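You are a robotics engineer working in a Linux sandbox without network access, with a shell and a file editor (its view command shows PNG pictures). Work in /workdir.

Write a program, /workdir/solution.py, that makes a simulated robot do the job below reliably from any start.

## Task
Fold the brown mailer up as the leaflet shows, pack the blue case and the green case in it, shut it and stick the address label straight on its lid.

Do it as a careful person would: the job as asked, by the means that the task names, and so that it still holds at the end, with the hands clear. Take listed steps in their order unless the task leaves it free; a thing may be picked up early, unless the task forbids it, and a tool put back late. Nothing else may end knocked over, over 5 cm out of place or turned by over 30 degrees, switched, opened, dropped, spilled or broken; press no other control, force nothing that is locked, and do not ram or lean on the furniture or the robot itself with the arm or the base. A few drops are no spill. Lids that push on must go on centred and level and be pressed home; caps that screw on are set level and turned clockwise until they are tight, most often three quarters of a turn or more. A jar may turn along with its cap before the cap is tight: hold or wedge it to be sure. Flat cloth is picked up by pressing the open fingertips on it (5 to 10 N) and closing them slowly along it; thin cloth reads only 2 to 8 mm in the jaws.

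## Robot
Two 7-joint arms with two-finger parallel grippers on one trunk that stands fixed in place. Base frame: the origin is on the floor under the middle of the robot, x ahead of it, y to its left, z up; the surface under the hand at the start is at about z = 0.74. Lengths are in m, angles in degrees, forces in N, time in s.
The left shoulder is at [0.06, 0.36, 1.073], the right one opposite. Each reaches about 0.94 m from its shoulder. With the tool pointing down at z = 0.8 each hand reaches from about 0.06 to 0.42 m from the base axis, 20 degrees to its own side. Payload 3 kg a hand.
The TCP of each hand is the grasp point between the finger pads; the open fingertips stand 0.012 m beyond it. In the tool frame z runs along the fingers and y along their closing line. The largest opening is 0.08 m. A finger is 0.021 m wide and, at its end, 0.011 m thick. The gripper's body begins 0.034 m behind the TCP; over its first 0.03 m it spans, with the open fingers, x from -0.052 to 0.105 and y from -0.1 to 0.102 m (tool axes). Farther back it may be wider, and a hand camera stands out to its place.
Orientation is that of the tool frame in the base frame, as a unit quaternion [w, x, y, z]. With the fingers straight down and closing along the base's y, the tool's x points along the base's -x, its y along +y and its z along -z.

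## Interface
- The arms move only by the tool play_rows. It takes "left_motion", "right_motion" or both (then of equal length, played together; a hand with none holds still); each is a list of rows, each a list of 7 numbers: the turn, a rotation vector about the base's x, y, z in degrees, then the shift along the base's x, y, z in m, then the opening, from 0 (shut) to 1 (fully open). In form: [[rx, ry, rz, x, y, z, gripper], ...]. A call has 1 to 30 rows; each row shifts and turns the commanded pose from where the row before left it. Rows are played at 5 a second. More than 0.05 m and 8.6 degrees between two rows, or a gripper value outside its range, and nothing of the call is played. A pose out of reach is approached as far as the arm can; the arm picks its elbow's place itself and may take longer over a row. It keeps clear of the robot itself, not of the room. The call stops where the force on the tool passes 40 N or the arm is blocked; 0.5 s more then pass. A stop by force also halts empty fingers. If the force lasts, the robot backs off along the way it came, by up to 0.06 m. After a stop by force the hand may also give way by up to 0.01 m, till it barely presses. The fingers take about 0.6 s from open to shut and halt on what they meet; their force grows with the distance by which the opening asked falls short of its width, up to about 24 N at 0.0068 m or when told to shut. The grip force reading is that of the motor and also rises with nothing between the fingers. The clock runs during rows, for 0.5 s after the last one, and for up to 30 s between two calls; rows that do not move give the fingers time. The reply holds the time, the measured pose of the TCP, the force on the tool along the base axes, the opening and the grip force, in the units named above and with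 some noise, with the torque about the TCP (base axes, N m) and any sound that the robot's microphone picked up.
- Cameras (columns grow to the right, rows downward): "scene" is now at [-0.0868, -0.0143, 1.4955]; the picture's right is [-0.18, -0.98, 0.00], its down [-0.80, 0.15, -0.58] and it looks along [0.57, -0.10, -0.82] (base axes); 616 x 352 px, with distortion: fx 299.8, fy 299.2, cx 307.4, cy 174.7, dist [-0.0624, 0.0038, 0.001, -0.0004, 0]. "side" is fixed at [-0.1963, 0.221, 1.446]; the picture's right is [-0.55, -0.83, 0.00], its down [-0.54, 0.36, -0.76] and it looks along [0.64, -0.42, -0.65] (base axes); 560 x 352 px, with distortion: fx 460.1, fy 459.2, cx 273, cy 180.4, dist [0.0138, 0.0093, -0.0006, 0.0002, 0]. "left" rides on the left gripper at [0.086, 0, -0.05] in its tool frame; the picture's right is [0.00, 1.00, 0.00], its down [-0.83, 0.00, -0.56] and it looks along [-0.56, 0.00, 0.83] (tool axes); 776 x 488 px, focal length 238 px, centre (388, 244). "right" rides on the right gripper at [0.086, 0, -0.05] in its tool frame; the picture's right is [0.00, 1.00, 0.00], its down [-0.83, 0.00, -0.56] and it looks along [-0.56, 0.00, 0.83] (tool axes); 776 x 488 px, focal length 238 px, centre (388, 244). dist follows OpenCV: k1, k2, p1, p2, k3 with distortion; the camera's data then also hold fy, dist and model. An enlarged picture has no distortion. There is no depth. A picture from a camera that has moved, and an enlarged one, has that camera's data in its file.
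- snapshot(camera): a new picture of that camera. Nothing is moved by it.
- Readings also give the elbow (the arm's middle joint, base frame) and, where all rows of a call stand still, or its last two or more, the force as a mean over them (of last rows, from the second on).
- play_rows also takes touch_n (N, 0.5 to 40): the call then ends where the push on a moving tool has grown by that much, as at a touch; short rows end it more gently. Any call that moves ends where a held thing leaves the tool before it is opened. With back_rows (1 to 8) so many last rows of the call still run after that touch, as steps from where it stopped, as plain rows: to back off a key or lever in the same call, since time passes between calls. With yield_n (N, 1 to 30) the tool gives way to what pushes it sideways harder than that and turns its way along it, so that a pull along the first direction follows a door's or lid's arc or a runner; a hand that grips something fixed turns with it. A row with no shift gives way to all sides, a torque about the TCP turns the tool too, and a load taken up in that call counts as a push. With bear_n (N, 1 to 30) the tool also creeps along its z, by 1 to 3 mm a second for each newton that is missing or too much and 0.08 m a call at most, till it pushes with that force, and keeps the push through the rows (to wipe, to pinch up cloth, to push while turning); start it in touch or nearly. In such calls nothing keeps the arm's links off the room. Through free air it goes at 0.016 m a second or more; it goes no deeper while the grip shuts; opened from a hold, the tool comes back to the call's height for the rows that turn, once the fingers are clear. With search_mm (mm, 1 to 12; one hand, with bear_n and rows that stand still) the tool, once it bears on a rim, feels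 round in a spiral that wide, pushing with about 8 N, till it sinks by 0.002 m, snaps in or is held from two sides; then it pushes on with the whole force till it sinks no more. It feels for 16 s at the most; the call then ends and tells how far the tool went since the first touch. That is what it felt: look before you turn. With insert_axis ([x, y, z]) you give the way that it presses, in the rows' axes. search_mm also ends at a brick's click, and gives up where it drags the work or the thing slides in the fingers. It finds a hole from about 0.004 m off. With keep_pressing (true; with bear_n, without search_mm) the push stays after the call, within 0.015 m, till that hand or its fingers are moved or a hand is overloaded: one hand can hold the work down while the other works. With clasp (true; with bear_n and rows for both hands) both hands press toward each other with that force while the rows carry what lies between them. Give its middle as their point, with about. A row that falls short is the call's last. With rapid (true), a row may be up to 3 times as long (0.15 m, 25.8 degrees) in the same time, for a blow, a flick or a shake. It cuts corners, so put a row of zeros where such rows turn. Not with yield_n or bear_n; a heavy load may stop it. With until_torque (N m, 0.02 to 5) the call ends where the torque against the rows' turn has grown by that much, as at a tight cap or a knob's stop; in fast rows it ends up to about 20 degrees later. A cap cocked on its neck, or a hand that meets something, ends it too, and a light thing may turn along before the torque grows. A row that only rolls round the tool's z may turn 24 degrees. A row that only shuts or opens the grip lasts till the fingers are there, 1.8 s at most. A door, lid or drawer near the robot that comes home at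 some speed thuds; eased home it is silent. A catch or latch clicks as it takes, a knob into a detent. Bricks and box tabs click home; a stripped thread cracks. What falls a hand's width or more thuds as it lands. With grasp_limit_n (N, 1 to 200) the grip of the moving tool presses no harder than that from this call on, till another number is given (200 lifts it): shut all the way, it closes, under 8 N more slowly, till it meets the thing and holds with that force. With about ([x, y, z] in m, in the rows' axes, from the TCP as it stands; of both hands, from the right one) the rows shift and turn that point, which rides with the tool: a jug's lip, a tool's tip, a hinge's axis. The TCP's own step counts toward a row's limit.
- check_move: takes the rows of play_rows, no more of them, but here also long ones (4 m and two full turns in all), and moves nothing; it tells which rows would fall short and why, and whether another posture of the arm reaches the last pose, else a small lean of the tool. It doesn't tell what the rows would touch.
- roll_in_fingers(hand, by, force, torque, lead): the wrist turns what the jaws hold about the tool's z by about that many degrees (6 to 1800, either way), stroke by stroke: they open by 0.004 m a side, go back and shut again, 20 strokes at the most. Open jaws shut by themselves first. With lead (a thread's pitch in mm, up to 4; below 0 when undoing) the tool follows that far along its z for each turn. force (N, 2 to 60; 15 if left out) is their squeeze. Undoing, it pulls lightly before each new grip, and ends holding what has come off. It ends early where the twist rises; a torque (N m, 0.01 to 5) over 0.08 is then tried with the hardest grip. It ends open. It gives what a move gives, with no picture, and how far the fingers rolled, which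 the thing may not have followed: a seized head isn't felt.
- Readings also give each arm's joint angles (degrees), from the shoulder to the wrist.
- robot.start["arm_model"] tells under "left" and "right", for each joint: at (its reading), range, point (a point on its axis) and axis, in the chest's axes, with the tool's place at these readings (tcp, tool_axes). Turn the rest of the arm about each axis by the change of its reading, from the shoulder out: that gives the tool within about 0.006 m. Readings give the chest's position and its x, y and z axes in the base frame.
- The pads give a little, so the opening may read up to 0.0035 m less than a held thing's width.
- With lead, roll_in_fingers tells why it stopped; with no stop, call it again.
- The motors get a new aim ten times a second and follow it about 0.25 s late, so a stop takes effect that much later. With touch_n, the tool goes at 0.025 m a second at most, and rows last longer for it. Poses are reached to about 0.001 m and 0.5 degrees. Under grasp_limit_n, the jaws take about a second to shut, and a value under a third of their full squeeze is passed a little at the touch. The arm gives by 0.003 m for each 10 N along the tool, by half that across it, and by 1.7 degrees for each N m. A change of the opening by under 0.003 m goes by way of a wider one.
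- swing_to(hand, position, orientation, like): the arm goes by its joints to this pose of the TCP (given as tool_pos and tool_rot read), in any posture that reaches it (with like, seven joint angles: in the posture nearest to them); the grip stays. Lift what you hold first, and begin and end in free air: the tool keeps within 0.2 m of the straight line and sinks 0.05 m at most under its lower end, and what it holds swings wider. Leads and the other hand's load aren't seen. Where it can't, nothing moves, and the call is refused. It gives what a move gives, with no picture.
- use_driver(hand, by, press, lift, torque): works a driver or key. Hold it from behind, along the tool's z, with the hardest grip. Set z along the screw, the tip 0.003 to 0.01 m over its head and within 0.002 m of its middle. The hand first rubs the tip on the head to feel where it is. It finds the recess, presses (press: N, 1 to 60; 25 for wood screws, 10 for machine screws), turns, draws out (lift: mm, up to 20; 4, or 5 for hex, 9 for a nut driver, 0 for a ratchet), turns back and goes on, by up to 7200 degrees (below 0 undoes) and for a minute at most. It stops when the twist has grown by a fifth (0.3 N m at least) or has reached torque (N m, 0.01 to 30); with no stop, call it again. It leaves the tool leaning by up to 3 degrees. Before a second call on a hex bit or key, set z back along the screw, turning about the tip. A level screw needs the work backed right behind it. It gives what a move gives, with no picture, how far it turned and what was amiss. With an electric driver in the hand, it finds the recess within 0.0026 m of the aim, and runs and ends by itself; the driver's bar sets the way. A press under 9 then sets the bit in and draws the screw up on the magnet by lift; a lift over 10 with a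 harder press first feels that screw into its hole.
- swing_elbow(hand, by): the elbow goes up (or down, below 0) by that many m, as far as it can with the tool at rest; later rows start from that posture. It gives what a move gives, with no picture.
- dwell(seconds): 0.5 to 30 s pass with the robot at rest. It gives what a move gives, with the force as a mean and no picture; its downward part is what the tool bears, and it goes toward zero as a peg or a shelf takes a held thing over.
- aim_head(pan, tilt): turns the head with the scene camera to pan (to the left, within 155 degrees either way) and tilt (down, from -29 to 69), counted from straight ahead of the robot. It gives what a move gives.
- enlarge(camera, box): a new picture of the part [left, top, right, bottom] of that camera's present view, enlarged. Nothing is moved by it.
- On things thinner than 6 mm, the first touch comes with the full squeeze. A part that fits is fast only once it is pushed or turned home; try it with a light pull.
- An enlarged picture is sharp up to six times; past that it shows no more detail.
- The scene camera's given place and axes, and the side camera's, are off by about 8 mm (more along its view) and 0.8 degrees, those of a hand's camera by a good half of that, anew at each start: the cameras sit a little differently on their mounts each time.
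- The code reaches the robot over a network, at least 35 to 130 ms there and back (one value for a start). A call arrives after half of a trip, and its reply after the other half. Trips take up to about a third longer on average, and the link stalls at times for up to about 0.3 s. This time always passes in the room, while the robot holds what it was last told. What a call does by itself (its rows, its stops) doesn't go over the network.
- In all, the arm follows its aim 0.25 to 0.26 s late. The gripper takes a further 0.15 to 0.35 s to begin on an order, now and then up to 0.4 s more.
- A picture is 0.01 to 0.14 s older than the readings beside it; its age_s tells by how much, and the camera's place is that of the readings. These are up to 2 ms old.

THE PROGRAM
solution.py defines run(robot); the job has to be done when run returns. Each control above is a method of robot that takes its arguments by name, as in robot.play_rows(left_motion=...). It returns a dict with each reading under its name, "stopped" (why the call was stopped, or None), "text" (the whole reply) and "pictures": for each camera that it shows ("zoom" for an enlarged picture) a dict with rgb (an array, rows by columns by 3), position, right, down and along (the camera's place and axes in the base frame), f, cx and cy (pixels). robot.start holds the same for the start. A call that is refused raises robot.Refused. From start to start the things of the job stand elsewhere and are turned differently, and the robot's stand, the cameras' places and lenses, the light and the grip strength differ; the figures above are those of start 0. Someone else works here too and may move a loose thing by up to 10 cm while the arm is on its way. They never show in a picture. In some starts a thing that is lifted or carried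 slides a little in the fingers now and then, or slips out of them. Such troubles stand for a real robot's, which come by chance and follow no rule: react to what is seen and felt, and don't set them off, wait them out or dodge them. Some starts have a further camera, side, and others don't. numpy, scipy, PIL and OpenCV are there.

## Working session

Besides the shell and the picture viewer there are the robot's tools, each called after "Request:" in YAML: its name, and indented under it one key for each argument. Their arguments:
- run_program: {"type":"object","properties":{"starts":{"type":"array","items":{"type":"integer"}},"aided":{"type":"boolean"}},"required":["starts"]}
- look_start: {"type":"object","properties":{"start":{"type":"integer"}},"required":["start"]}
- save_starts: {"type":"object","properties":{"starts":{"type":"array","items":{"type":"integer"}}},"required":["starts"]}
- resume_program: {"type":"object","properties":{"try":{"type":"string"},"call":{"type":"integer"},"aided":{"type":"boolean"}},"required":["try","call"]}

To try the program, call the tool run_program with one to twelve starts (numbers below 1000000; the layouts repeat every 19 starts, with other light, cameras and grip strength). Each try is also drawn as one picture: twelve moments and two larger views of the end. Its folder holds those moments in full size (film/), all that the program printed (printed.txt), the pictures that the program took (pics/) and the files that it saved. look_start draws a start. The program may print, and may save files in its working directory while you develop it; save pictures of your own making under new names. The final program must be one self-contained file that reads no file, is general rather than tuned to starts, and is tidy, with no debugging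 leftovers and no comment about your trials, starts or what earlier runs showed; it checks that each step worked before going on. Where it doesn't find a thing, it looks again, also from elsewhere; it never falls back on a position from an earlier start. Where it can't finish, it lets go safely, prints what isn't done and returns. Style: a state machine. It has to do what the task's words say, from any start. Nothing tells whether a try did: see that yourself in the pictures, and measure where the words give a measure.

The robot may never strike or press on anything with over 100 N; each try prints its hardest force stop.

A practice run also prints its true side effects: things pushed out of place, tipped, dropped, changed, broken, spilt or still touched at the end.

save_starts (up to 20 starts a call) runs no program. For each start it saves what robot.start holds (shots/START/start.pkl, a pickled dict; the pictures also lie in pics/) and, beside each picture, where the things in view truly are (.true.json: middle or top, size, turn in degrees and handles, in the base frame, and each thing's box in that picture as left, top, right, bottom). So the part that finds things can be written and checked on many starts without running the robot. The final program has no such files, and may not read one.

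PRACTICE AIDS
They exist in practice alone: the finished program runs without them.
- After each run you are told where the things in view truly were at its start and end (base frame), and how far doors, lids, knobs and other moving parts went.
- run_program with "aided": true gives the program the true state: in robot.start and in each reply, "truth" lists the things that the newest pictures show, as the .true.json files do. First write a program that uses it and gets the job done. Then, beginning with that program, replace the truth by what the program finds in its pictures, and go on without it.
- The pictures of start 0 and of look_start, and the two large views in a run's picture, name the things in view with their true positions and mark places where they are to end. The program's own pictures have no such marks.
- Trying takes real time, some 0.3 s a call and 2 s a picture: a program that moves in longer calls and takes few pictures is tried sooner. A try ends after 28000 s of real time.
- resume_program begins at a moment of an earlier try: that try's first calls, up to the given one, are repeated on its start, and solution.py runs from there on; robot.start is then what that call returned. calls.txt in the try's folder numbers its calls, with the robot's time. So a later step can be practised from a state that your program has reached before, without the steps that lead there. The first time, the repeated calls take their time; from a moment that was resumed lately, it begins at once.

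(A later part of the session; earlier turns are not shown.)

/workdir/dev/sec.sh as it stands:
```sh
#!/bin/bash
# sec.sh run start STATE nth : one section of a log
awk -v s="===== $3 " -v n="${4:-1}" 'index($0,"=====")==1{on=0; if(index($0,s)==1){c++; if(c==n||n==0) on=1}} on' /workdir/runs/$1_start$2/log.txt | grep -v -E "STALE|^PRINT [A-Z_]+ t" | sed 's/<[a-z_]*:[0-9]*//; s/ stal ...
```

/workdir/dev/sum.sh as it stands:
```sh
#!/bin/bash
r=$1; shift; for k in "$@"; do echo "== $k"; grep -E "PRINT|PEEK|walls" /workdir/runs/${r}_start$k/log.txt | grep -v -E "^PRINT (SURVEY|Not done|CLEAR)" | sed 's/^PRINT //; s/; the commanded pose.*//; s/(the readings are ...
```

```bash
cd /workdir/dev; sed -n 305,332p fold.py; cat job.py
```

```text
        latched = {"outer wall": 90, "wall top": 95, "inner wall": 85}
        if sum(self.side_angles()) > 115:
            self.travel(cradle(0, 64, 15).raised(40), cradle(1), finger(44, 25, 32, 0))
            self.look()
            self.move(cradle(0, 64, 15).raised(40), cradle(0, 64, 15), cradle(0, 52, 3), *map(cradle, np.linspace(0, 1, 6)), step=7)
            self.foresee(latched)
        else:
            self.travel(finger(208, 80, 0, 8), finger(208, 13, 0, 8), behind(65, 78, 74, 26), finger(44, 25, 32, 0))
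            self.look()
            self.foresee(latched)
            self.move(finger(208, 25, 0, 8), step=25)
            self.move(*[finger(x, z, 0, lean) for x, z, lean in ((208, 13, 8), (199, 13, 11), (193, 19, 14), (186, 27, 16), (177, 34, 17), (166, 40, 17))], step=8)
            self.move(*[behind(*stage) for stage in ((6, 66, 0, 22), (18, 66, 0, 22), (30, 66, 0, 22), (40, 68, 20, 25), (52, 72, 50, 25), (65, 78, 74, 26))], step=12)
            self.move(*[behind(*stage) for stage in ((75, 82, 76, 27), (82, 86, 74, 28), (85, 89, 64, 28), (87, 92, 55, 27), (88, 95, 50, 25))], step=7)
        self.move(*[finger(*stage) for stage in ((33, 50, 46, 19), (34, 40, 42, 12), (38, 31, 38, 6), (44, 25, 32, 0))], step=5)
        return self.latch_side()

    def latch_side(self):
        """Squeezes the two side walls together while the palm presses on them."""
        def jaws(x, z, width):
            return self.grip((x, -10, z), DOWN, FRONT, width)

        def clicked():
            return "click" in self.hands.heard[before:]

        before = len(self.hands.heard)
        self.move(*[jaws(x, 23, width) for x, width in ((72, 31), (75, 24), (78, 17), (79, 13))])


# ---------------------------------------------------------------- the job

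class Bench:
    """Where there is room for each stage of the work, reckoned from the mat's front right corner (m).

    The leaflet stands behind the mat, a wall and the feeder to its right, and tall fixtures beside its front left corner.
    """

    def __init__(self, front, right, label):
        near = max(0.36, np.clip(0.5, front + 0.04, front + 0.06))
        easy = max(near, 0.47)
        feeder = label.point((0, 50, 0))[1] + 0.06 * (abs(cos(label.yaw)) + abs(sin(label.yaw)))

        def place(x, from_right, yaw=-90):
            return Site(vec(x, right + from_right, TABLE), yaw)

        self.wall = right - 0.015
        self.turning = place(max(near, front + 0.085), np.interp(near, [0.36, 0.43], [0.53, 0.48]))
        self.walls = place(near, max(feeder - right + 0.23, np.interp(near, [0.36, 0.43, 0.5, 0.55], [0.55, 0.48, 0.48, 0.43])),
                           np.interp(near, [0.5, 0.55], [-90, -98]))
        nearer = max(0, near - front - 0.074)
        self.overhang = place(near - nearer, max(feeder + 0.23, self.walls.origin[1] - 1.8 * max(0, nearer - 0.02)) - right, self.walls.yaw)
        self.ends = {"right": place(easy, np.clip(feeder - right + 0.335, 0.48, 0.555)), "left": place(easy, 0.47)}
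        self.slots = [place(easy + behind, 0.755, 90) for behind in (0.155, 0.235)]
        self.fixtures = np.array([place(front + behind, 0.879).origin for behind in np.linspace(0.06, 0.13, 4)])

    def room(self, pose):
        """The gap between an upright hand and the tall fixtures, in mm."""
        outline = [(0, y, 0) for y in np.linspace(-0.09, 0.09, 7)] + [(x, 0, 0) for x in (-0.03, 0.03, 0.06, 0.09)]
        return np.linalg.norm((pose.p + outline @ pose.R.T)[:, None, :2] - self.fixtures[:, :2], axis=2).min() / MM - 33


class State(Enum):
    SURVEY = "finding the things"
    CLEAR = "clearing the cases off the work place"
    ARRANGE = "drawing the blank's front wall over the bench's edge"
    FRONT_FLAP = "raising the front wall"
    PLACE = "pushing the blank to its place"
    TUCK_FLAP = "raising the tuck flap"
    BACK_WALL = "standing the back wall up"
    FRONT_WALL = "standing the front wall up"
    RIGHT_EARS = "folding the right ears in"
    RIGHT_FLAP = "raising the right side"
    NUDGE = "setting the back wall upright"
    RIGHT_WALL = "rolling the right side in"
    TRIM = "keeping the back wall upright"
    LEFT_EARS = "folding the left ears in"
    LEFT_FLAP = "raising the left side"
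    LEFT_WALL = "rolling the left side in"
    PACK = "packing the cases"
    LEFT_WING = "folding the lid's left wing"
    RIGHT_WING = "folding the lid's right wing"
    SQUARE = "setting the front wall upright"
    TUCK = "creasing the tuck"
    SHUT = "shutting the lid"
    HOME = "pressing the lid home"
    LABEL = "sticking the label on"
    PRESS = "pressing the label down"
    DONE = "done"


class Job:
    """Each state does one step and checks it. It returns the state to go to, or None for the next one."""

    ATTEMPTS = 6
    VIEWPOINTS = ((0.50, 0.26, 8, -4), (0.38, 0.40, -8, 4), (0.56, 0.34, 0, 0))  # of the hands (m) and the head (degrees)

    def __init__(self, robot):
        self.robot, self.hands = robot, Hands(robot)
        self.eyes = Eyes(robot, self.hands)
        left, right = self.left, self.right = [Worker(self.hands, self.eyes, hand) for hand in HANDS]
        self.troubles = Trouble, robot.Refused
        self.viewpoints = cycle(self.VIEWPOINTS)
        self.bench = self.label = None
        self.packed = []
        self.attempt = 0
        self.steps = {
            State.SURVEY: self.survey, State.CLEAR: self.clear, State.ARRANGE: lambda: self.arrange(self.bench.overhang, 9),
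            State.FRONT_FLAP: self.raise_front, State.PLACE: lambda: self.arrange(self.bench.walls, 25), State.TUCK_FLAP: self.raise_tuck,
            State.BACK_WALL: self.stand_back_wall, State.FRONT_WALL: self.stand_front_wall,
            State.RIGHT_EARS: partial(self.fold_ears, right), State.RIGHT_FLAP: partial(self.raise_side, right), State.NUDGE: self.nudge,
            State.RIGHT_WALL: partial(self.roll_side, right), State.TRIM: self.trim,
            State.LEFT_EARS: partial(self.fold_ears, left), State.LEFT_FLAP: partial(self.raise_side, left),
            State.LEFT_WALL: partial(self.roll_side, left),
            State.PACK: self.pack, State.LEFT_WING: partial(self.fold_wing, left), State.RIGHT_WING: partial(self.fold_wing, right),
            State.SQUARE: self.square, State.TUCK: self.crease_tuck, State.SHUT: self.shut, State.HOME: self.press_home,
            State.LABEL: self.stick_label, State.PRESS: self.press_label}

    def run(self, state=State.SURVEY):
        order, entered = list(State), []
        while state is not State.DONE and entered.count(state) < self.ATTEMPTS:
            entered.append(state)
            self.attempt = entered.count(state)
            try:
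                state = self.steps[state]() or order[order.index(state) + 1]
                self.eyes.settle()
            except self.troubles as trouble:
                print(f"Trouble {state.value}: {trouble}")
                with suppress(*self.troubles):
                    self.recover(trouble)
        self.withdraw()
        left_over = [step.value for step in order[order.index(state):-1]]
        print("Not done: " + "; ".join(left_over) if left_over else "The mailer is folded, packed, shut and labelled.")

    def recover(self, trouble):
        for worker in (self.left, self.right):
            if not worker.holding:
                worker.draw_off()
        if isinstance(trouble, Lost):
            self.look_elsewhere()

    def look_elsewhere(self):
        ahead, aside, *head = next(self.viewpoints)
        self.left.rest(ahead, aside)
        self.right.rest(ahead, aside)
        self.eyes.turn_head(*head)
        if self.bench:
            self.eyes.recover_mailer()

    def withdraw(self):
        for worker in (self.left, self.right):
            try:
                worker.rest()
            except self.troubles:
                with suppress(*self.troubles):
                    worker.draw_off()

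    def expect(self, name, least):
        self.eyes.check_mailer()
        if self.eyes.angles[name] < least:
            raise Trouble(f"the {name} stands at only {self.eyes.angles[name]:.0f} degrees")

    def by_attempt(self, *choices):
        return choices[(self.attempt - 1) % len(choices)]

    def steady(self, worker, part=None):
        """Has the other hand hold the mailer for this one: by that part, or else the left hand by its flap and the right by its wall."""
        holder, usual = (self.left, "flap") if worker is self.right else (self.right, "wall")
        worker.let_go()
        if holder.holding == "base":
            worker.rest()
        holder.hold(part or usual)

    # ---- making room

    def survey(self):
        if self.attempt == 1:
            self.left.rest()
            self.right.rest()
        self.eyes.survey()
        self.bench = Bench(*self.eyes.mat * MM, self.eyes.label)
        self.hands.arms["right"].wall = self.bench.wall

    def take_case(self, colour, offsets, goal):
        """Takes the case in a grip that leaves the hand room and lets it go on to the goal. Returns the grip's offset."""
        case, arm = self.eyes.find_case(colour), self.hands.arms["left"]

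        def way(heading, offset):
            pose, later = (site.grip((offset, 0, z), DOWN, OUTWARD, 0) for site, z in ((Site(case.origin, heading), 3), (goal, 50)))
            return [self.left.overhead(pose), pose, later, self.left.overhead(later)]

        def find():
            seen = self.eyes.find_case(colour)
            return Site(seen.origin, heading + wrap(seen.yaw - heading, 180))

        grips = [(heading, offset) for heading in (case.yaw, case.yaw + 180) for offset in offsets]
        for heading, offset in sorted(grips, key=lambda grip: abs(grip[1]) / 20 - min(self.bench.room(way(*grip)[1]), 20) - 2 * sin(grip[0])):
            if arm.postures(way(heading, offset)):
                self.left.take_case(find, offset, way(heading, offset)[2])
                return offset
        raise Trouble(f"the {colour} case is out of reach")

    def clear(self):
        def distance(colour, slot):
            return np.linalg.norm(self.eyes.cases[colour].origin - slot.origin)

        def waiting():
            return [colour for colour in CASES if min(distance(colour, slot) for slot in self.bench.slots) > 12 * MM]

        def room(move):
            colour, slot = move
            other = self.eyes.cases[CASES[colour == CASES[0]]]
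            return min(np.linalg.norm(other.point((x, 0, 0)) - slot.point((y, 0, 0))) for x in (-23, 23) for y in (-23, 0, 23))

        for _ in CASES:
            if waiting():
                colour, slot = max(((colour, slot) for colour in waiting() for slot in self.bench.slots), key=room)
                self.left.park_case(slot, self.take_case(colour, (0, -36, 36), slot))
                self.eyes.cases[colour] = slot
                self.eyes.find_case(colour)
        if waiting():
            raise Trouble("a case is not where it was put")

    def arrange(self, goal, within):
        """Drags and turns the blank to that site, within so many mm."""
        self.eyes.check_mailer()
        for _ in range(10):
            by = wrap(goal.yaw - self.eyes.site.yaw)
            shift = (self.bench.turning if abs(by) > 35 else goal).point(MIDDLE) - self.eyes.site.point(MIDDLE)
            if abs(shift[0]) < within * MM and abs(shift[1]) < max(12, within) * MM and abs(by) < 3 + within / 9:
                return
            for worker in (self.left, self.right):
                if worker.holding or worker is self.left and np.linalg.norm(shift) > 60 * MM:
                    worker.rest()
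            if np.linalg.norm(shift) > 60 * MM:
                drag(self.hands, self.eyes, {self.right: -unit(shift) * 30 * MM}, shift / DRAGGED, 0)
            else:
                by = np.clip(by / DRAGGED, -80, 80)
                apart = turn(UP, -by / 2) @ vec(0, 0.105, 0)
                drag(self.hands, self.eyes, {self.right: -apart, self.left: apart}, shift / DRAGGED, by)
        raise Trouble("the blank does not come to its place")

    def make_room(self, worker):
        """Draws the mailer by its left flap to where this hand has room at its end."""
        goal = self.bench.ends[worker.hand]
        for _ in range(3):
            shift = goal.origin - self.eyes.site.origin
            if abs(shift[0]) < 20 * MM and -20 * MM < shift[1] * worker.side < 8 * MM and abs(wrap(goal.yaw - self.eyes.site.yaw)) < 7:
                return
            self.left.let_go()
            self.right.rest()
            self.left.draw(goal)

    # ---- folding

    def lifter(self):
        """The hand that has room to raise the front wall and the tuck; the other one pins the base down."""
        lifter, holder = (self.left, self.right) if self.bench.walls.origin[0] < 0.4 else (self.right, self.left)
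        if not holder.holding:
            lifter.rest()
        holder.hold("base")
        return lifter

    def raise_front(self):
        lifter = self.lifter()
        if np.linalg.norm(self.eyes.site.origin - self.bench.overhang.origin) > 25 * MM:
            return State.ARRANGE
        lifter.raise_flap(FRONT_WALL, self.by_attempt(7, 9, 5.5, 12))
        self.expect("front wall", 22)

    def raise_tuck(self):
        """A flap that slips off the pad keeps a slight bend, which gives the pad a better hold the next time."""
        for newtons in self.by_attempt((5, 6.5), (4, 8)):
            self.lifter().raise_flap(TUCK_FLAP, newtons)
            self.eyes.check_mailer()
            if self.eyes.angles["tuck flap"] > 22:
                return
        raise Trouble("the tuck flap did not stay up")

    def stand_back_wall(self):
        self.steady(self.right)
        if self.eyes.angles["back wall"] < 50:
            if self.eyes.angles["tuck flap"] < 16:
                return State.TUCK_FLAP
            self.right.draw_back_wall()
            self.expect("back wall", 50)
        self.right.crease_wall(1)
        self.expect("back wall", 72)

    def stand_front_wall(self):
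        self.make_room(self.right)
        self.steady(self.right)
        self.right.crease_wall(-1)
        self.expect("front wall", 72)

    def fold_ears(self, worker):
        self.make_room(worker)
        for end, name in ((-1, "front ear"), (1, "back ear")):
            if self.eyes.angles[f"{worker.hand} {name}"] < 70:
                self.steady(worker)
                worker.fold_ear(end)
                self.expect(f"{worker.hand} {name}", 70)

    def raise_side(self, worker):
        self.steady(worker)
        worker.raise_flap(SIDE_FLAP, self.by_attempt(4, 5, 4.5, 3.5))
        self.eyes.check_mailer()
        if sum(worker.side_angles()) < 24:
            raise Trouble("the side flap did not stay up")

    def nudge(self):
        """The first side catches both walls by their ears, so these have to be nearly upright then."""
        self.steady(self.right)
        self.right.nudge_back_wall()
        self.expect("back wall", 76 if self.attempt < 3 else 60)

    def roll_side(self, worker):
        self.steady(worker)
        clicked = worker.roll_side()
        self.eyes.check_mailer()
        if not clicked and sum(worker.side_angles()) < 255:
            raise Trouble("the tab did not click home")

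    def trim(self):
        if self.eyes.angles["back wall"] < 80:
            self.nudge()

    # ---- packing, shutting, labelling

    def pack(self):
        def in_box():
            return self.eyes.share_in_box(colour) > 0.65

        for colour in CASES[len(self.packed):]:
            self.steady(self.left)
            if self.attempt == 1 or not in_box():
                self.take_case(colour, (0,), self.left.site)
                self.left.pack_case()
                if not in_box():
                    raise Trouble(f"the {colour} case is not in the box")
            self.packed.append(colour)

    def fold_wing(self, worker):
        self.steady(worker, "wall's front" if worker is self.right else "wall")
        worker.fold_wing()
        self.expect(f"{worker.hand} lid wing", 86 if self.attempt < 3 else 75)

    def square(self):
        """Only an upright front wall holds the tuck."""
        if self.eyes.angles["front wall"] < 82:
            self.steady(self.right, "wall's edge")
            self.right.square_front_wall()
            self.expect("front wall", 80 if self.attempt < 3 else 0)

    def crease_tuck(self):
        self.steady(self.right, "wall's edge")
        self.right.crease_tuck()
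        self.expect("tuck flap", 35)

    def shut(self):
        self.steady(self.right, "wall's edge")
        if self.eyes.slopes()[1] < 150:
            if self.eyes.slopes()[1] > 118:
                self.right.reopen_lid()
            self.right.tuck_in(*self.right.tip_lid())
            self.expect("lid", 150 - self.eyes.slopes()[0])

    def press_home(self):
        self.steady(self.right, "wall's edge")
        self.right.press_lid()
        self.eyes.check_mailer()
        if self.eyes.slopes()[1] < 150:
            return State.SHUT
        if self.eyes.slopes()[1] < 172:
            raise Trouble("the lid does not go home")

    def stick_label(self):
        self.left.rest()
        if self.attempt > 1:
            with suppress(Lost):
                self.label = self.eyes.find_stuck_label()
        if not self.label:
            self.right.lay_label(self.right.take_label(self.eyes.find_label))
            self.right.rest()
            self.label = self.eyes.find_stuck_label()

    def press_label(self):
        self.right.press_label(self.label)
        self.right.rest()
        self.label = self.eyes.find_stuck_label()
        if self.eyes.slopes()[1] < 168:
            return State.SHUT


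def run(robot):
    Job(robot).run()
```

```bash
cd /workdir/dev; cat shape.py eyes.py
```

```text
# ---------------------------------------------------------------- the mailer (mm; x along the base, y toward the lid)

CARD = 3.0
HINGE_Z = CARD / 2
WALL_Y = 45.6        # front and back creases
WALL = 58.0          # height of the walls
RIM_Z = WALL + CARD
EAR_X = 80.0
SIDE_X = 83.2        # creases of the outer side walls
FLAP_X = 204.5       # ends of the side flaps
LID = 87.6
WING_X = 72.0
TUCK_Y = WALL_Y + WALL + LID
TUCK = 50.8
MIDDLE = (0, 30, 0)  # the flat blank needs least room when it turns about this point

LABEL_X = 19.0       # the label's place on the lid
LABEL_THIRD = 22.0   # the label bends at its thirds
FEEDER_Z = 75.0


@dataclass
class Flap:
    """A flap of the flat blank: a point of its crease, where it points, its length, and the angles that raising it leaves."""
    crease: np.ndarray
    outward: np.ndarray
    length: float
    raised: dict

    def at(self, out, up):
        return self.crease + self.outward * out + UP * up


FRONT_WALL = Flap(vec(60, -WALL_Y, 0), FRONT, WALL, {"front wall": 35})
TUCK_FLAP = Flap(vec(32, TUCK_Y, 0), BACK, TUCK, {"tuck flap": 38, "lid": 0, "back wall": 0})
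SIDE_FLAP = Flap(vec(FLAP_X - 60, 0, 0), OUTWARD, 63, {"outer wall": 0, "wall top": 15, "inner wall": 20})
SIDE_PARTS = tuple(SIDE_FLAP.raised)
CASES = ("blue", "green")
CASE_SIZE = (98.0, 52.0, 16.0)

CHAINS = [("front wall",), ("back wall", "lid", "tuck flap")] + [
    tuple(f"{hand} {part}" for part in parts) for hand in HANDS
    for parts in (("front ear",), ("back ear",), ("outer wall", "wall top", "inner wall"), ("lid wing",))]


def around(value, reach, step):
    return value + np.arange(-reach, reach + step / 2, step)


def site_of(state):
    return Site(vec(*state[:2] * MM, TABLE), wrap(state[2]))


class Eyes:
    """Finds the things in the pictures and keeps track of the mailer's place and folds."""

    MAT = vec(408, 800)
    MAILER = mailer_model()
    CASE = slab(*CASE_SIZE[:2], 0, CASE_SIZE[2])
    FED_LABEL, STUCK_LABEL = (slab(50, 3 * LABEL_THIRD, z, z) for z in (FEEDER_Z, RIM_Z))

    def __init__(self, robot, hands):
        self.robot, self.hands = robot, hands
        self.cameras = Cameras()
        self.scene = None
        self.balance = {camera: np.ones(3, np.float32) for camera in Cameras.NAMES}
        self.mat = self.site = self.label = None
        self.cases = {}
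        self.angles = dict.fromkeys(self.MAILER.names[1:], 0.0)
        self.bent = set()
        self.ranges = {}

    # ---- pictures

    def picture(self, camera, about, radius):
        """A hand camera's picture, or the scene camera's enlarged about a point."""
        if camera != "scene" or about is None:
            return self.robot.snapshot(camera=camera)["pictures"][camera]
        inward = self.scene.inward(about)
        half = self.scene.size / self.scene.size[0] * self.scene.f * radius / inward[2]
        middle = np.clip(self.scene.pixels(inward), 20, self.scene.size - 20)
        box = np.r_[np.maximum(middle - half, 0), np.minimum(middle + half, self.scene.size)]
        return self.robot.enlarge(camera="scene", box=box.astype(int).tolist())["pictures"]["zoom"]

    def views(self, cameras, about=None, radius=320):
        views = [View(camera, self.picture(camera, about, radius), self.cameras.errors[self.cameras.columns(camera)], robot_solids(self.hands, camera))
                 for camera in cameras]
        for view in views:
            view.rgb *= self.balance[view.camera]
        return views

    def turn_head(self, left, down):
        """Turns the head by that much from where it looked at the start."""
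        pan, tilt = self.robot.start["head pan, tilt"]
        self.robot.aim_head(pan=pan + left, tilt=min(68, tilt + down))
        self.scene, = self.views(["scene"])

    @staticmethod
    def look_for(views, colour):
        for view in views:
            red, green, blue = cv2.split(view.rgb + 4)
            if colour == "brown":
                view.look_for(red - 1.43 * blue, 0.09 * blue + 2)
                continue
            shade = np.minimum(blue - 1.5 * red, 3 * (blue - green)) if colour == "blue" else np.minimum(green - 1.57 * red, 3 * (green - blue))
            outlines, _ = cv2.findContours((shade > 0).astype(np.uint8), cv2.RETR_EXTERNAL, cv2.CHAIN_APPROX_SIMPLE)
            printed = cv2.erode(cv2.drawContours(np.zeros(shade.shape, np.uint8), outlines, -1, 1, cv2.FILLED), None) > 0
            view.look_for(np.where(printed, np.maximum(shade, 8), shade), 0.09 * red + 2)

    # ---- the work place

    def find_mat(self, view):
        """The grey mat's front right corner, by the step to the bench's warmer colour."""
        xs, ys = np.arange(80, 1100, 4.0), np.arange(-750, 520, 4.0)
        table = block(xs, ys, [0]).reshape(len(xs), len(ys), 3)
        rgb = cv2.GaussianBlur(view.at(view.rgb, table), (0, 0), 0.6) + 4
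        warmth = np.log(rgb[..., 0] / rgb[..., 2])
        deep, long = (self.MAT / 4).astype(int)
        rows, columns, step = len(xs) - deep, len(ys) - long, np.float32([[1, 0, 0, 0, -1]])
        front, back, right, left = (cv2.boxFilter(np.exp(-((cv2.filter2D(warmth, -1, kernel) - 0.17) / 0.1) ** 2), -1, size, anchor=(0, 0))
                                    for kernel, size in ((step.T, (long, 1)), (-step.T, (long, 1)), (step, (1, deep)), (-step, (1, deep))))
        score = front[:rows, :columns] + back[deep:, :columns] + right[:rows, :columns] + left[:rows, long:]
        if score.max() < 1:
            raise Lost("the mat is not in sight")
        row, column = np.unravel_index(score.argmax(), score.shape)
        self.mat = vec(xs[row], ys[column])

    def over_mat(self, step, margin):
        return [np.arange(start + margin, start + size - margin, step) for start, size in zip(self.mat, self.MAT)]

    def take_balance(self, views):
        """Scales each camera's colours so that the mat is grey."""
        mat = block(*self.over_mat(10, 20), [0])
        for view in views:
            rgb = view.at(view.rgb, mat)[view.at(view.robot_depth, mat) > 9e3] + 1
            if len(rgb) < 100:
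                raise Lost(f"the {view.camera} camera does not see the mat")
            ratios = rgb[:, 1:2] / rgb
            warmth = np.log(ratios[:, 2] / ratios[:, 0])
            gains = np.median(ratios[warmth < np.percentile(warmth, 25) + 0.1], axis=0)
            view.rgb *= gains
            self.balance[view.camera] *= gains

    def survey(self):
        """Finds the mat, the flat blank, the cases and the label."""
        views = self.views(Cameras.NAMES)
        self.scene = views[-1]
        self.find_mat(self.scene)
        self.take_balance(views)
        self.look_for(views, "brown")
        self.site = site_of(search(views, *self.over_mat(16, 30), np.arange(0, 360, 8), self.MAILER.faces[:, 1:], self.MAILER.surround)[0])
        self.fit_mailer(views)
        self.find_mat(self.scene)
        for colour in CASES:
            self.fit_case(views, colour, self.over_mat(10, -100))
        self.fit_fed_label(views)

    # ---- the mailer

    def state(self, site, angles):
        return vec(*site.origin[:2] / MM, site.yaw, *angles.values())

    def foresee(self, goals, mishaps=()):
        """Tells to which angles creases are being bent, and where a mishap may leave them. Until `settle`, each look weighs all between."""
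        for name, angle in [*goals.items(), *dict(mishaps).items()]:
            passed = (*self.ranges.get(name, ()), self.angles[name], angle)
            self.ranges[name] = min(passed), max(passed)
            self.bent.add(name)
        self.angles.update(goals)

    def foresee_move(self, about, shift, by):
        """Tells that the mailer was turned about that point and shifted."""
        origin = about + shift + turn(UP, by) @ (self.site.origin - about)
        self.site = Site(vec(*origin[:2], TABLE), wrap(self.site.yaw + by))

    def settle(self):
        self.ranges = {}

    def likeliest_folds(self, views, site):
        """Tries the foreseen creases at all angles on their way, those of the same flap together."""
        def candidates(name):
            low, high = self.ranges[name]
            return [self.angles[name], *(angle for angle in np.linspace(low, high, 1 + int(np.ceil((high - low) / 15))) if abs(angle - self.angles[name]) > 7)]

        def support(trial):
            solids = self.MAILER.solids(self.state(site, {**angles, **trial}))
            changes = [abs(angle - self.angles[name]) for name, angle in trial.items()]
            return sum(view.support(solids) for view in views) - 2 * sum(changes) - 120 * any(changes)

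        angles = dict(self.angles)
        for chain in CHAINS:
            names = [name for name in chain if name in self.ranges]
            if names:
                angles.update(max((dict(zip(names, choice)) for choice in product(*map(candidates, names))), key=support))
        return angles

    def fit_from(self, views, site):
        spread = vec(20, 20, 8, *[8 if name in self.ranges else 3 if name in self.bent else 0.4 for name in self.angles])
        for _ in range(3):
            state = self.state(site, self.likeliest_folds(views, site))
            fit = self.cameras.fit(views, self.MAILER, state, spread)
            site = site_of(fit.state)
            if not self.ranges or abs(fit.state - state)[:3].max() < 1.5:
                break
        return fit

    def fit_mailer(self, views):
        """Follows the mailer from where it was last; if that doesn't fit the pictures, seeks it farther off."""
        fit = self.fit_from(views, self.site)
        if fit.matched < 0.7:
            x, y, yaw = self.state(self.site, {})
            surface = self.MAILER.surface(self.state(site_of(np.zeros(3)), self.angles))
            place, _ = search(views, around(x, 140, 10), around(y, 140, 10), around(yaw, 84, 6), surface)
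            fit = max(fit, self.fit_from(views, site_of(place)), key=lambda fit: fit.matched)
        if fit.matched < 0.45:
            raise Lost("the mailer is not seen as it should be")
        if fit.matched > 0.88:
            self.cameras.learn(fit)
            self.cameras.correct(views)
        self.site = site_of(fit.state)
        self.angles = {name: angle if name in self.bent else 0.0 for name, angle in zip(self.angles, fit.state[3:])}

    def check_mailer(self):
        views = self.views(Cameras.NAMES, on_table(self.site.point((0, 30, 50))))
        self.look_for(views, "brown")
        self.fit_mailer(views)
        return views

    def recover_mailer(self):
        """Looks for the mailer; if it isn't seen as expected, tries other angles for all creases that were ever bent."""
        try:
            self.check_mailer()
        except Lost:
            for change in (-45, 30):
                self.foresee({}, {name: self.angles[name] + change for name in self.bent})
            self.check_mailer()

    def slopes(self):
        return self.angles["back wall"], self.angles["back wall"] + self.angles["lid"]

    # ---- cases and label

    def fit_case(self, views, colour, region):
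        self.look_for(views, colour)
        place, score = search(views, *region, np.arange(0, 180, 15), self.CASE.faces[::2, 1:], 1.15 * self.CASE.surround - UP * 10)
        fit = self.cameras.fit(views, self.CASE, place, vec(20, 20, 15), (16, 10, 6, 4, 3))
        if score * len(views) < 1 or fit.matched < 0.3:
            raise Lost(f"the {colour} case is not in sight")
        self.cases[colour] = site_of(fit.state)

    def find_case(self, colour):
        """Seeks a case near where it was last, then all over the mat."""
        last = on_table(self.cases[colour].origin)
        try:
            self.fit_case(self.views(("left", "scene"), last), colour, [around(value, 120, 10) for value in last[:2]])
        except Lost:
            self.fit_case(self.views(Cameras.NAMES), colour, self.over_mat(10, -100))
        return self.cases[colour]

    def share_in_box(self, colour):
        """How much of a case's top shows that colour inside the box, in the camera that sees most of it."""
        views = self.check_mailer()
        self.look_for(views, colour)
        x, y, yaw = self.state(self.site, {})
        top = self.CASE.faces[:, 1:] * 0.85 + UP * (CARD + 2.4)
        return max(search([view], around(x, 16, 4), around(y, 16, 4), [yaw], top + UP * below)[1] for view in views for below in (0, CASE_SIZE[2]))

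    def fit_label(self, views, model, xs, ys, yaws, around_it):
        """Finds the label as a patch that is brighter than the points around it, then its rim by a level just under its own brightness."""
        papers = []
        for view in views:
            line = 3 * view.f / np.linalg.norm(view.position - vec(xs.mean(), ys.mean(), FEEDER_Z))
            papers.append(cv2.morphologyEx(view.rgb[..., 2] + 4, cv2.MORPH_CLOSE, np.ones([2 * int(line) + 1] * 2)))
            view.evidence = np.where(view.robot_depth < 1e4, 0, np.log(papers[-1] / np.median(papers[-1])))
        place, _ = search(views, xs, ys, yaws, model.faces[:, 1:], around_it)
        for view, paper in zip(views, papers):
            level = np.percentile(view.at(paper, model.surface(place), 255), 70)
            view.look_for(paper - 0.86 * level, 0.05 * level)
        fit = self.cameras.fit(views, model, place, vec(12, 12, 10), (10, 7, 5, 3, 3))
        if fit.matched < 0.3:
            raise Lost("the label is not in sight")
        return site_of(fit.state)

    def fit_fed_label(self, views):
        feeder = np.vstack([block((-40, -20, 0, 20, 40), (50, 65, 80), [FEEDER_Z]), self.FED_LABEL.surround])
        self.label = self.fit_label(views, self.FED_LABEL, self.over_mat(6, -60)[0], self.mat[1] + np.arange(0, 330, 6), np.arange(-160, -15, 10), feeder)

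    def find_label(self):
        self.fit_fed_label(self.views(("right", "scene"), on_table(self.label.point((0, 0, FEEDER_Z))), 200))
        return self.label

    def label_place(self):
        return Site(self.site.point((LABEL_X, WALL * cos(self.angles["back wall"]), 0)), self.site.yaw)

    def find_stuck_label(self):
        views = self.check_mailer()
        x, y, yaw = self.state(self.label_place(), {})
        return self.fit_label(views, self.STUCK_LABEL, around(x, 24, 3), around(y, 40, 4), around(yaw, 20, 5), block((-36, 36), (-25, 0, 25), [RIM_Z]))
```

```bash
cd /workdir/dev; ./sec.sh 066 3 NUDGE 1 260; ./sec.sh 066 3 RIGHT_FLAP 1 260; cat dbg.py e50.py
```

```text
===== NUDGE call 360
361 t500 rise:1008 R p[162  -3 252] F[1 0 0] w10.0
362 t506 swing:233 R p[ 31 111 252] F[ 0 -1  0] w10.0 q[   4   25   29   98    2   77 -140]
363 t507 travel:1019 R p[ 33 111  56] F[0 0 1] w10.0
   look 47 #366 m0.49/0.49 cpu1.6 @454 9 -97.6 fw=83 bw=66 lid=2 lfe=-12 lbe=-10 llw=-2 rfe=90 rbe=91 rwt=13 riw=18 TRUE tuck:129.0 bw:20.9 lbe:-2.4
367 t512 nudge_back_wall:1196 R p[33 52 65] F[3 6 6] w10.0
368 t513 nudge_back_wall:1197 R p[ 32 110  57] F[-1  1  0] w10.0
   look 48 #371 m0.51/0.51/0.51 cpu2.7 @452 9 -98.3 fw=84 bw=60 lid=2 lfe=-12 lbe=-10 llw=-2 rfe=91 rbe=91 rwt=13 riw=18 TRUE bw:21.1 tuck:57.5 lbe:-3.1
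PRINT Trouble setting the back wall upright: the back wall stands at only 60 degrees
372 t517 draw_off:1041 R p[ 30 112  58] F[ 0 -1  0] w18.1
373 t519 draw_off:1041 R p[ 28 130 103] F[0 0 0] w18.1
374 t520 draw_off:1041 R p[ 31 130 133] F[ 0  1 -1] w18.1
===== RIGHT_FLAP call 337
338 t468 rise:1008 R p[157  62 252] F[0 0 0] w59.3
339 t472 swing:233 R p[185   0 252] F[0 0 0] w59.3 q[ 13 -18  13 151  10  45  26]
340 t473 travel:1019 R p[184   1  62] F[1 0 0] w59.3
   look 45 #343 m0.97 cpu0.3 @453 9 -97.9 fw=85 bw=69 lid=3 lfe=-13 lbe=-11 rfe=91 rbe=92 rlw=2
344 t474 raise_flap:1106 R p[185   1  31] F[0 0 0] w59.3
345 t476 land:1045 R p[185  -1  19] F[0 0 0] w59.3
346 t478 bear:985 R p[185  -1  14] F[0 0 4] w59.6
347 t479 raise_flap:1110 R p[185  -1  14] F[ 0 -1  1] w59.5
348 t481 bear:985 R p[178  -1  15] F[1 0 0] w59.5
349 t483 bear:985 R p[177   0  15] F[2 0 1] w60.2
350 t485 bear:985 R p[177   0  15] F[ 5  1 -1] w60.5
351 t486 bear:985 R p[177   0  15] F[2 1 3] w60.1
352 t488 bear:985 R p[177   0  15] F[5 1 4] w60.6
353 t491 raise_flap:1127 R p[173  -1  43] F[4 1 0] w60.5
354 t493 raise_flap:1127 R p[162  -1  59] F[ 5 -1  2] w60.4
355 t494 raise_flap:1127 R p[145   0  71] F[1 0 0] w60.1
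356 t496 raise_flap:1132 R p[123   0  77] F[2 1 0] w59.9
357 t497 raise_flap:1133 R p[161  -1  91] F[ 0 -1  0] w59.7
   look 46 #360 m0.98 cpu0.4 @453 9 -97.7 fw=84 bw=69 lid=3 lfe=-12 lbe=-10 llw=-2 rfe=91 rbe=92 rwt=14 riw=18 rlw=3 TRUE riw:0.9 rwt:27.9


import sys,pickle,builtins,copy,time,traceback
np.set_printoptions(precision=1,suppress=True,linewidth=220)
class D: log=None; state=''; looks=[]; n=0; pics=[]; told={}; T=[]; PEEK={}; E=None
def log(*a):
    D.log=D.log or open('log.txt','w'); builtins.print(*a,file=D.log,flush=True)
def print(*a):
    log('PRINT',*a)
    if not str(a[0]).startswith('Trouble'): builtins.print(str(a[0])[:60])
def short(n): return {'lid':'lid','tuck flap':'tuck'}.get(n,''.join(w[0] for w in n.split()))
def angs(A): return ' '.join('%s=%.0f'%(short(k),v) for k,v in A.items() if abs(v)>2)
def parts(T): return {t['name'][13:]:t for t in T if t['name'].startswith('brown mailer')}
class Spy:
    def __init__(s,r): s.r=r; s.start=r.start; s.Refused=r.Refused; s.last=r.start
    def __getattr__(s,n):
        def f(**k):
            D.n+=1; fr=sys._getframe(1); names=[]
            while fr and fr.f_code.co_name!='run':
                if fr.f_code.co_name not in('move','move_both','play','swing_to','<lambda>','<listcomp>'): names.append('%s:%d'%(fr.f_code.co_name,fr.f_lineno))
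                fr=fr.f_back
            try: r=getattr(s.r,n)(**k)
            except s.r.Refused as e: log(D.n,n,names[:2],'REFUSED',str(e)[:300]); raise
            if n in('snapshot','enlarge'): D.pics.append((D.n,next(iter(r['pictures'])))); D.T=D.T+(r.get('truth') or []); return r
            s.last=r; S=getattr(D.E,'site',None) or Site(vec(0,0,.74),0); t='%d t%.0f %s'%(D.n,r['clock'],'<'.join(names[:2]))
            for h in HANDS:
                if h+'_motion' in k or k.get('hand')==h or r['stopped']:
                    t+=' %s p%s F%s w%.1f'%(h[0].upper(),S.local(np.array(r[h+'_tool_pos'])).round().astype(int),S.components(np.array(r[h+'_force'])).round().astype(int),r[h+'_gripper_width']*1000)
                    if n=='swing_to' or r['stopped'] or r[h+'_joint angles'][3]>163: t+=' q%s'%np.round(r[h+'_joint angles']).astype(int)
            extra=[l[:260] for l in r['text'].split('\n') if l and not l.startswith(('clock','left_','right_','chest','head','truth'))]
            extra=[l for l in extra if r['stopped'] or any(w in l for w in('heard','reach','short','meet','itself'))]
            log(t,*extra)
            who=names[0].split(':')[0] if names else ''
            if who in D.PEEK and 'truth' in s.start and n=='play_rows':
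                D.n+=1; N=parts(s.r.snapshot(camera='left' if 'left_motion' in k else 'right').get('truth') or [])
                log('  PEEK #%d'%D.n,' '.join('%s=%s'%(short(k),N[k]['now']) for k in N if short(k) in D.PEEK[who].split()))
            return r
        return f
def watch(name):
    f=getattr(Eyes,name)
    def g(s,*a):
        top=not getattr(D,'inside',0); D.inside=getattr(D,'inside',0)+1; out=None; t0=time.process_time(); by=sys._getframe(1).f_code.co_name; by=sys._getframe(2).f_code.co_name if by in('look','find','in_box') else by
        if top: D.pics=[]; D.T=[]; D.fits=[]; before=pickle.loads(pickle.dumps(dict(site=s.site and (s.site.origin,s.site.yaw),angles=s.angles,ranges=s.ranges,bent=s.bent,errors=s.cameras.errors,cov=s.cameras.covariance,balance=s.balance,mat=s.mat,cases={k:(v.origin,v.yaw) for k,v in s.cases.items()},label=s.label and (s.label.origin,s.label.yaw))))
        try: out=f(s,*a); return out
        except Trouble as e: out='LOST'; raise
        finally:
            D.inside-=1
            if top:
                D.looks.append(dict(kind=name,args=a,state=D.state,by=by,n=D.n,pics=D.pics,truth=D.T,before=before,reply={k:v for k,v in s.hands.reply.items() if k not in('pictures','truth','text')}))
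                t='   %s %d #%d m%s cpu%.1f'%({'check_mailer':'look'}.get(name,name),len(D.looks)-1,D.n,'/'.join('%.2f'%m for m in D.fits[-3:]),time.process_time()-t0)
                if isinstance(out,str): t+=' LOST'
                N=parts(D.T); D.err=''
                if s.site and name not in('find_case','find_label'):
                    t+=' @%.0f %.0f %.1f %s'%(*s.site.origin[:2]*1000,s.site.yaw,angs(s.angles))
                    if '' in N: e=np.r_[-s.site.local(vec(*N['']['centre']))[:2],wrap(s.site.yaw-N['']['yaw'])]; D.err+=' e%s'%e if abs(e).max()>1.6 else ''; D.err+=' tilt%d'%N['']['tilt'] if N['']['tilt']>1 else ''
                    D.err+=''.join(' %s:%s'%(short(k),v['now']) for k,v in N.items() if 'now' in v and abs(v['now']-s.angles[k])>5)
                    if D.err: t+=' TRUE'+D.err
                if isinstance(out,Site):
                    c=[x for x in D.T if x['name']==('case' if name=='find_case' else 'address label')]; t+=' %s %s %.1f'%(a[:1],out.origin[:2]*1000,out.yaw)
                    if c: c=min(c,key=lambda x:np.linalg.norm(x['centre'][:2]-out.origin[:2])); t+=' err %s %.1f z%.0f tilt%s'%(out.origin[:2]*1000-vec(*c['centre'][:2])*1000,wrap(out.yaw-c['yaw'],180),c['centre'][2]*1000-740,c['tilt'])
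                    if name=='find_stuck_label': print('label on lid %s %.1f'%(s.site.local(out.origin)[:2],wrap(out.yaw-s.site.yaw,180)))
                if name=='share_in_box' and not isinstance(out,str): t+=' %s %.2f %s'%(a[0],out,{(*s.site.local(vec(*x['centre'])).round().astype(int).tolist(),round(wrap(x['yaw']-s.site.yaw,180)),x['tilt']) for x in D.T if x['name']=='case'})
                if name=='survey': t+=' mat %s'%s.mat
                log(t)
    setattr(Eyes,name,g)
for _n in('survey','check_mailer','find_case','find_label','find_stuck_label','share_in_box'): watch(_n)
_fit=Cameras.fit
def fit(*a,**k): r=_fit(*a,**k); D.fits.append(r.matched); return r
Cameras.fit=fit
def run(robot):
    if 'arm_model' not in robot.start: robot.start['arm_model']=MODEL
    job=Job(Spy(robot)); D.E=job.eyes; D.model=robot.start['arm_model']
    def told(state,f):
        def g():
            D.state=state.name; log('=====',state.name,'call',D.n); D.err=''
            try: return f()
            finally:
                A=job.eyes.angles; S=job.eyes.site; new={k:v for k,v in A.items() if abs(v-D.told.get(k,0))>4}; D.told.update(new)
                log('PRINT %s t%.0f #%d'%(state.name,job.hands.reply['clock'],D.n),'@%.0f %.0f %.0f'%(*S.origin[:2]*1000,S.yaw) if S else '',' '.join('%s=%.0f'%(short(k),v) for k,v in new.items()),'TRUE'+D.err if D.err else '')
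                pickle.dump(dict(looks=D.looks,model=D.model),open('looks.pkl','wb'))
        return g
    job.steps={k:told(k,f) for k,f in job.steps.items()}
    first=tweak(job)
    try:
        if first is not False: job.run(*[first] if first else [])
    except Exception: log('PRINT CRASH',traceback.format_exc()); raise
def tweak(job): pass
D.PEEK={'tuck_in':'fw bw lid tuck llw rlw'}
```

```bash
cd /workdir/dev; ./sec.sh 066 3 RIGHT_EARS 1 220; ./sum.sh 066 10 0 1 | cut -c1-200
```

```text
===== RIGHT_EARS call 309
310 t434 rise:1008 R p[  28 -126  247] F[1 0 1] w46.4
311 t437 swing:233 R p[166  -6 252] F[0 0 0] w46.4 q[  2  -9   6 153  85  66  39]
312 t438 travel:1019 R p[165  -6  58] F[0 0 0] w46.4
313 t440 fold_ear:1221 R p[ 165 -111   60] F[0 0 0] w46.4
   look 41 #316 m0.98 cpu0.4 @465 8 -93.6 fw=83 bw=80 lid=3 lfe=-12 lbe=-13 llw=-2 rfe=-13 rbe=-13
317 t441 fold_ear:1224 R p[ 124 -111   42] F[0 0 0] w46.4
318 t446 fold_ear:1225 R p[ 77 -65  41] F[2 1 1] w46.5
319 t448 fold_ear:1226 R p[ 76 -49  42] F[-1  0  0] w8.6
320 t450 fold_ear:1227 R p[100 -40  42] F[ 0  0 -1] w51.5
321 t451 fold_ear:1228 R p[161 -40  68] F[-1  0  0] w51.5
   look 42 #324 m0.97 cpu0.3 @464 9 -93.6 fw=84 bw=77 lid=3 lfe=-13 lbe=-13 rfe=92 rbe=-13
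325 t453 approach:1024 R p[164   5  58] F[ 0 -1  1] w45.8
326 t454 fold_ear:1221 R p[167 113  59] F[ 0 -1  0] w45.8
   look 43 #329 m0.97 cpu0.3 @464 9 -93.5 fw=84 bw=77 lid=3 lfe=-13 lbe=-13 rfe=91 rbe=-13
330 t456 fold_ear:1224 R p[126 110  40] F[1 0 0] w45.8
331 t460 fold_ear:1225 R p[77 65 39] F[ 3 -1  0] w46.0
332 t462 fold_ear:1226 R p[78 47 41] F[ 6 -1  2] w13.4
333 t464 fold_ear:1227 R p[102  40  43] F[0 0 0] w51.9
334 t465 fold_ear:1228 R p[159  38  69] F[ 0 -1  0] w51.9
   look 44 #337 m0.95/0.97 cpu0.6 @453 9 -97.8 fw=84 bw=70 lid=2 lfe=-13 lbe=-12 llw=-2 rfe=91 rbe=91
== 10
  ! the green case is not in sight
  ! the left  row 3 (left hand): the held thing left the tool
ARRANGE t168 #129 @480 -32 -90  
FRONT_FLAP t218 #169 @486 -33 -90 fw=38 
PLACE t218 #172 @486 -33 -90  
TUCK_FLAP t273 #214 @481 -32 -91 lid=4 tuck=35 
BACK_WALL t348 #265 @482 -32 -92 bw=86 tuck=40 lbe=-13 rbe=5 TRUE bw:123.2 rbe:-12.3
FRONT_WALL t414 #312 @485 36 -89 fw=82 bw=78 lfe=-14 rfe=-15 rbe=-8 
RIGHT_EARS t452 #340 @488 39 -89 bw=83 rfe=92 rbe=90 
RIGHT_FLAP t483 #362 @487 39 -89 rwt=15 riw=19 TRUE riw:2.9 rwt:28.7
NUDGE t498 #373 @483 37 -91 bw=87 tuck=44 TRUE tuck:0.8
RIGHT_WALL t538 #397 @484 37 -90 row=91 rwt=95 riw=85 TRUE rwt:87.9 riw:91.4
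TRIM t538 #397 @484 37 -90  
LEFT_EARS t638 #474 @483 -37 -87 lfe=93 lbe=94 
LEFT_FLAP t670 #496 @485 -38 -89 fw=86 
  ! the side flap did not stay up
LEFT_FLAP t701 #520 @485 -39 -89 lwt=14 liw=18 TRUE liw:3.5 lwt:29.4
LEFT_WALL t736 #544 @485 -39 -88 low=89 lwt=95 liw=85 
PACK t769 #578 @484 -39 -88 lid=-13 
  ! the green case is not in sight
PACK t825 #628 @482 -36 -87  
  ! the left  row 3 (left hand): the held thing left the tool
PACK t858 #663 @483 -35 -86 lid=-17 TRUE lwt:90.3
LEFT_WING t879 #678 @477 -33 -82 lid=-7 llw=95 TRUE lwt:89.6
RIGHT_WING t916 #709 @473 -37 -86 lid=0 tuck=40 rlw=95 TRUE lbe:89.3
SQUARE t916 #709 @473 -37 -86  
TUCK t954 #740 @497 -37 -83 bw=83 TRUE lbe:89.3
  PEEK #752 lid=60.3 tuck=128.0 llw=92.6 rlw=94.7 fw=84.9
  PEEK #754 lid=69.1 llw=92.6 tuck=101.3 rlw=94.7 fw=84.8
  PEEK #756 lid=81.3 llw=92.6 tuck=95.8 fw=84.8 rlw=94.7
  PEEK #759 lid=78.2 llw=92.5 tuck=97.7 fw=84.8 rlw=94.7
  PEEK #761 llw=92.5 lid=78.1 tuck=97.7 fw=84.8 rlw=94.7
SHUT t982 #764 @494 -37 -85 bw=91 lid=98 tuck=90 TRUE lbe:89.4 lid:78.1 tuck:97.7
HOME t999 #778 @494 -36 -85 lid=88 TRUE lbe:89.4
label on lid [18.2 -1.7] -0.0
LABEL t1070 #822 @497 -35 -85  
label on lid [18.1 -1.2] 0.4
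PRESS t1124 #860 @497 -35 -85  
The mailer is folded, packed, shut and labelled.
== 0
ARRANGE t172 #122 @343 -8 -89  
FRONT_FLAP t223 #162 @346 -7 -90 fw=39 
PLACE t223 #165 @346 -7 -89  
TUCK_FLAP t281 #209 @343 -8 -88 lid=5 tuck=32 
BACK_WALL t348 #258 @344 -9 -88 bw=86 tuck=-1 lbe=-14 rbe=-15 
FRONT_WALL t436 #322 @470 -73 -90 fw=84 bw=78 lfe=-13 rfe=-15 
RIGHT_EARS t472 #350 @459 -73 -95 bw=70 rfe=91 rbe=94 
RIGHT_FLAP t503 #372 @460 -73 -95 rwt=15 riw=19 TRUE riw:3.2 rwt:28.1
NUDGE t513 #375 @460 -73 -95  
  ! the right  row 3 (right hand):  40 N 
NUDGE t537 #399 @454 -74 -96 bw=80 lid=10 rlw=5 TRUE lid:16.6 tuck:-135.2
RIGHT_WALL t574 #423 @456 -74 -95 tuck=-7 lbe=-10 row=91 rwt=94 riw=85 TRUE rwt:86.9 riw:92.3 rbe:89.3
TRIM t574 #423 @456 -74 -95  
LEFT_EARS t651 #484 @468 -88 -87 tuck=-20 lfe=93 lbe=94 TRUE rbe:89.4
LEFT_FLAP t684 #507 @471 -91 -90 lwt=15 liw=18 rlw=1 TRUE rbe:89.3 liw:2.6 lwt:28.6
LEFT_WALL t719 #531 @471 -90 -89 low=89 lwt=95 liw=85 TRUE lwt:89.1 liw:90.2 rbe:89.5
PACK t740 #549 @471 -90 -89  
  ! the case is not between the fingers
PACK t775 #592 @469 -90 -88 bw=85 lid=-3 
  ! the green case is not in sight
PACK t843 #652 @472 -84 -84 lid=-9 TRUE rbe:89.5 lwt:88.9
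LEFT_WING t865 #667 @467 -81 -80 llw=98 TRUE rbe:89.4 lwt:88.1
RIGHT_WING t900 #698 @464 -85 -84 lid=-1 rlw=95 TRUE lbe:89.4
SQUARE t900 #698 @464 -85 -84  
TUCK t926 #722 @463 -84 -84 tuck=-25 TRUE lbe:89.4 tuck:-79.3
  ! the tuck flap is not between the fingers
TUCK t938 #733 @464 -84 -84  TRUE lbe:89.4 tuck:-79.2
  ! the tuck flap is not between the fingers
TUCK t950 #744 @464 -84 -84  TRUE lbe:89.4 tuck:-79.2
  ! the tuck flap is not between the fingers
TUCK t962 #755 @464 -84 -84  TRUE lbe:89.4 tuck:-79.2
  ! the tuck flap is not between the fingers
TUCK t974 #766 @464 -84 -84  TRUE lbe:89.4 tuck:-79.2
  ! the tuck flap is not between the fingers
TUCK t987 #777 @464 -84 -84  TRUE lbe:89.4 tuck:-79.2
  ! the tuck flap is not between the fingers
== 1
ARRANGE t103 #80 @565 -73 44  TRUE e[ 0.2  1.7 -0.5]
  ! the left hand was stopped: out of reach
ARRANGE t178 #131 @485 -42 -88  
FRONT_FLAP t227 #170 @492 -44 -86 fw=38 
PLACE t227 #173 @492 -44 -86  
TUCK_FLAP t259 #195 @486 -41 -88 lid=5 tuck=28 
BACK_WALL t328 #246 @485 -41 -88 bw=86 tuck=-1 lbe=-13 rbe=-13 
FRONT_WALL t389 #293 @493 -5 -89 fw=83 bw=81 lfe=-14 rfe=-13 
RIGHT_EARS t424 #321 @481 -5 -93 bw=71 rfe=93 rbe=94 
RIGHT_FLAP t454 #343 @481 -6 -93 rwt=14 riw=18 TRUE riw:3.0 rwt:27.8
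NUDGE t464 #346 @481 -6 -93  
  ! the right  row 3 (right hand):  40 N 
NUDGE t482 #362 @479 -7 -93 tuck=-5 rlw=5 
  ! the right  row 3 (right hand):  40 N 
NUDGE t500 #378 @477 -6 -94  
  ! the right  row 3 (right hand):  40 N 
NUDGE t523 #402 @470 -6 -96 bw=80 lid=10 tuck=-10 TRUE lid:16.9 tuck:-135.7
RIGHT_WALL t561 #426 @472 -6 -95 row=90 rwt=96 riw=85 TRUE rwt:85.5 riw:93.8
TRIM t561 #426 @472 -6 -95  
LEFT_EARS t642 #487 @480 -49 -87 bw=84 tuck=-20 lfe=94 lbe=93 
LEFT_FLAP t675 #510 @484 -51 -89 lwt=14 liw=17 TRUE liw:0.4 lwt:27.9 lfe:88.9
LEFT_WALL t709 #534 @483 -50 -89 low=90 lwt=95 liw=85 rlw=1 TRUE lwt:89.7
PACK t741 #568 @482 -50 -89 lid=-3 
  ! the green case is not in sight
PACK t809 #628 @484 -44 -85  TRUE lwt:89.6
LEFT_WING t835 #643 @478 -43 -81 llw=103 TRUE lwt:89.1
RIGHT_WING t870 #674 @475 -45 -85 rlw=95 
SQUARE t870 #674 @475 -45 -85  
TUCK t896 #698 @475 -44 -85 tuck=-25 TRUE tuck:-79.8
  ! the tuck flap is not between the fingers
TUCK t908 #709 @475 -44 -85  TRUE tuck:-79.8
  ! the tuck flap is not between the fingers
TUCK t921 #720 @475 -44 -85  TRUE tuck:-79.8
  ! the tuck flap is not between the fingers
TUCK t933 #731 @475 -44 -85  TRUE tuck:-79.8
  ! the tuck flap is not between the fingers
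TUCK t945 #742 @475 -45 -85  TRUE tuck:-79.8
  ! the tuck flap is not between the fingers
TUCK t958 #753 @475 -45 -85  TRUE tuck:-79.8
  ! the tuck flap is not between the fingers
```

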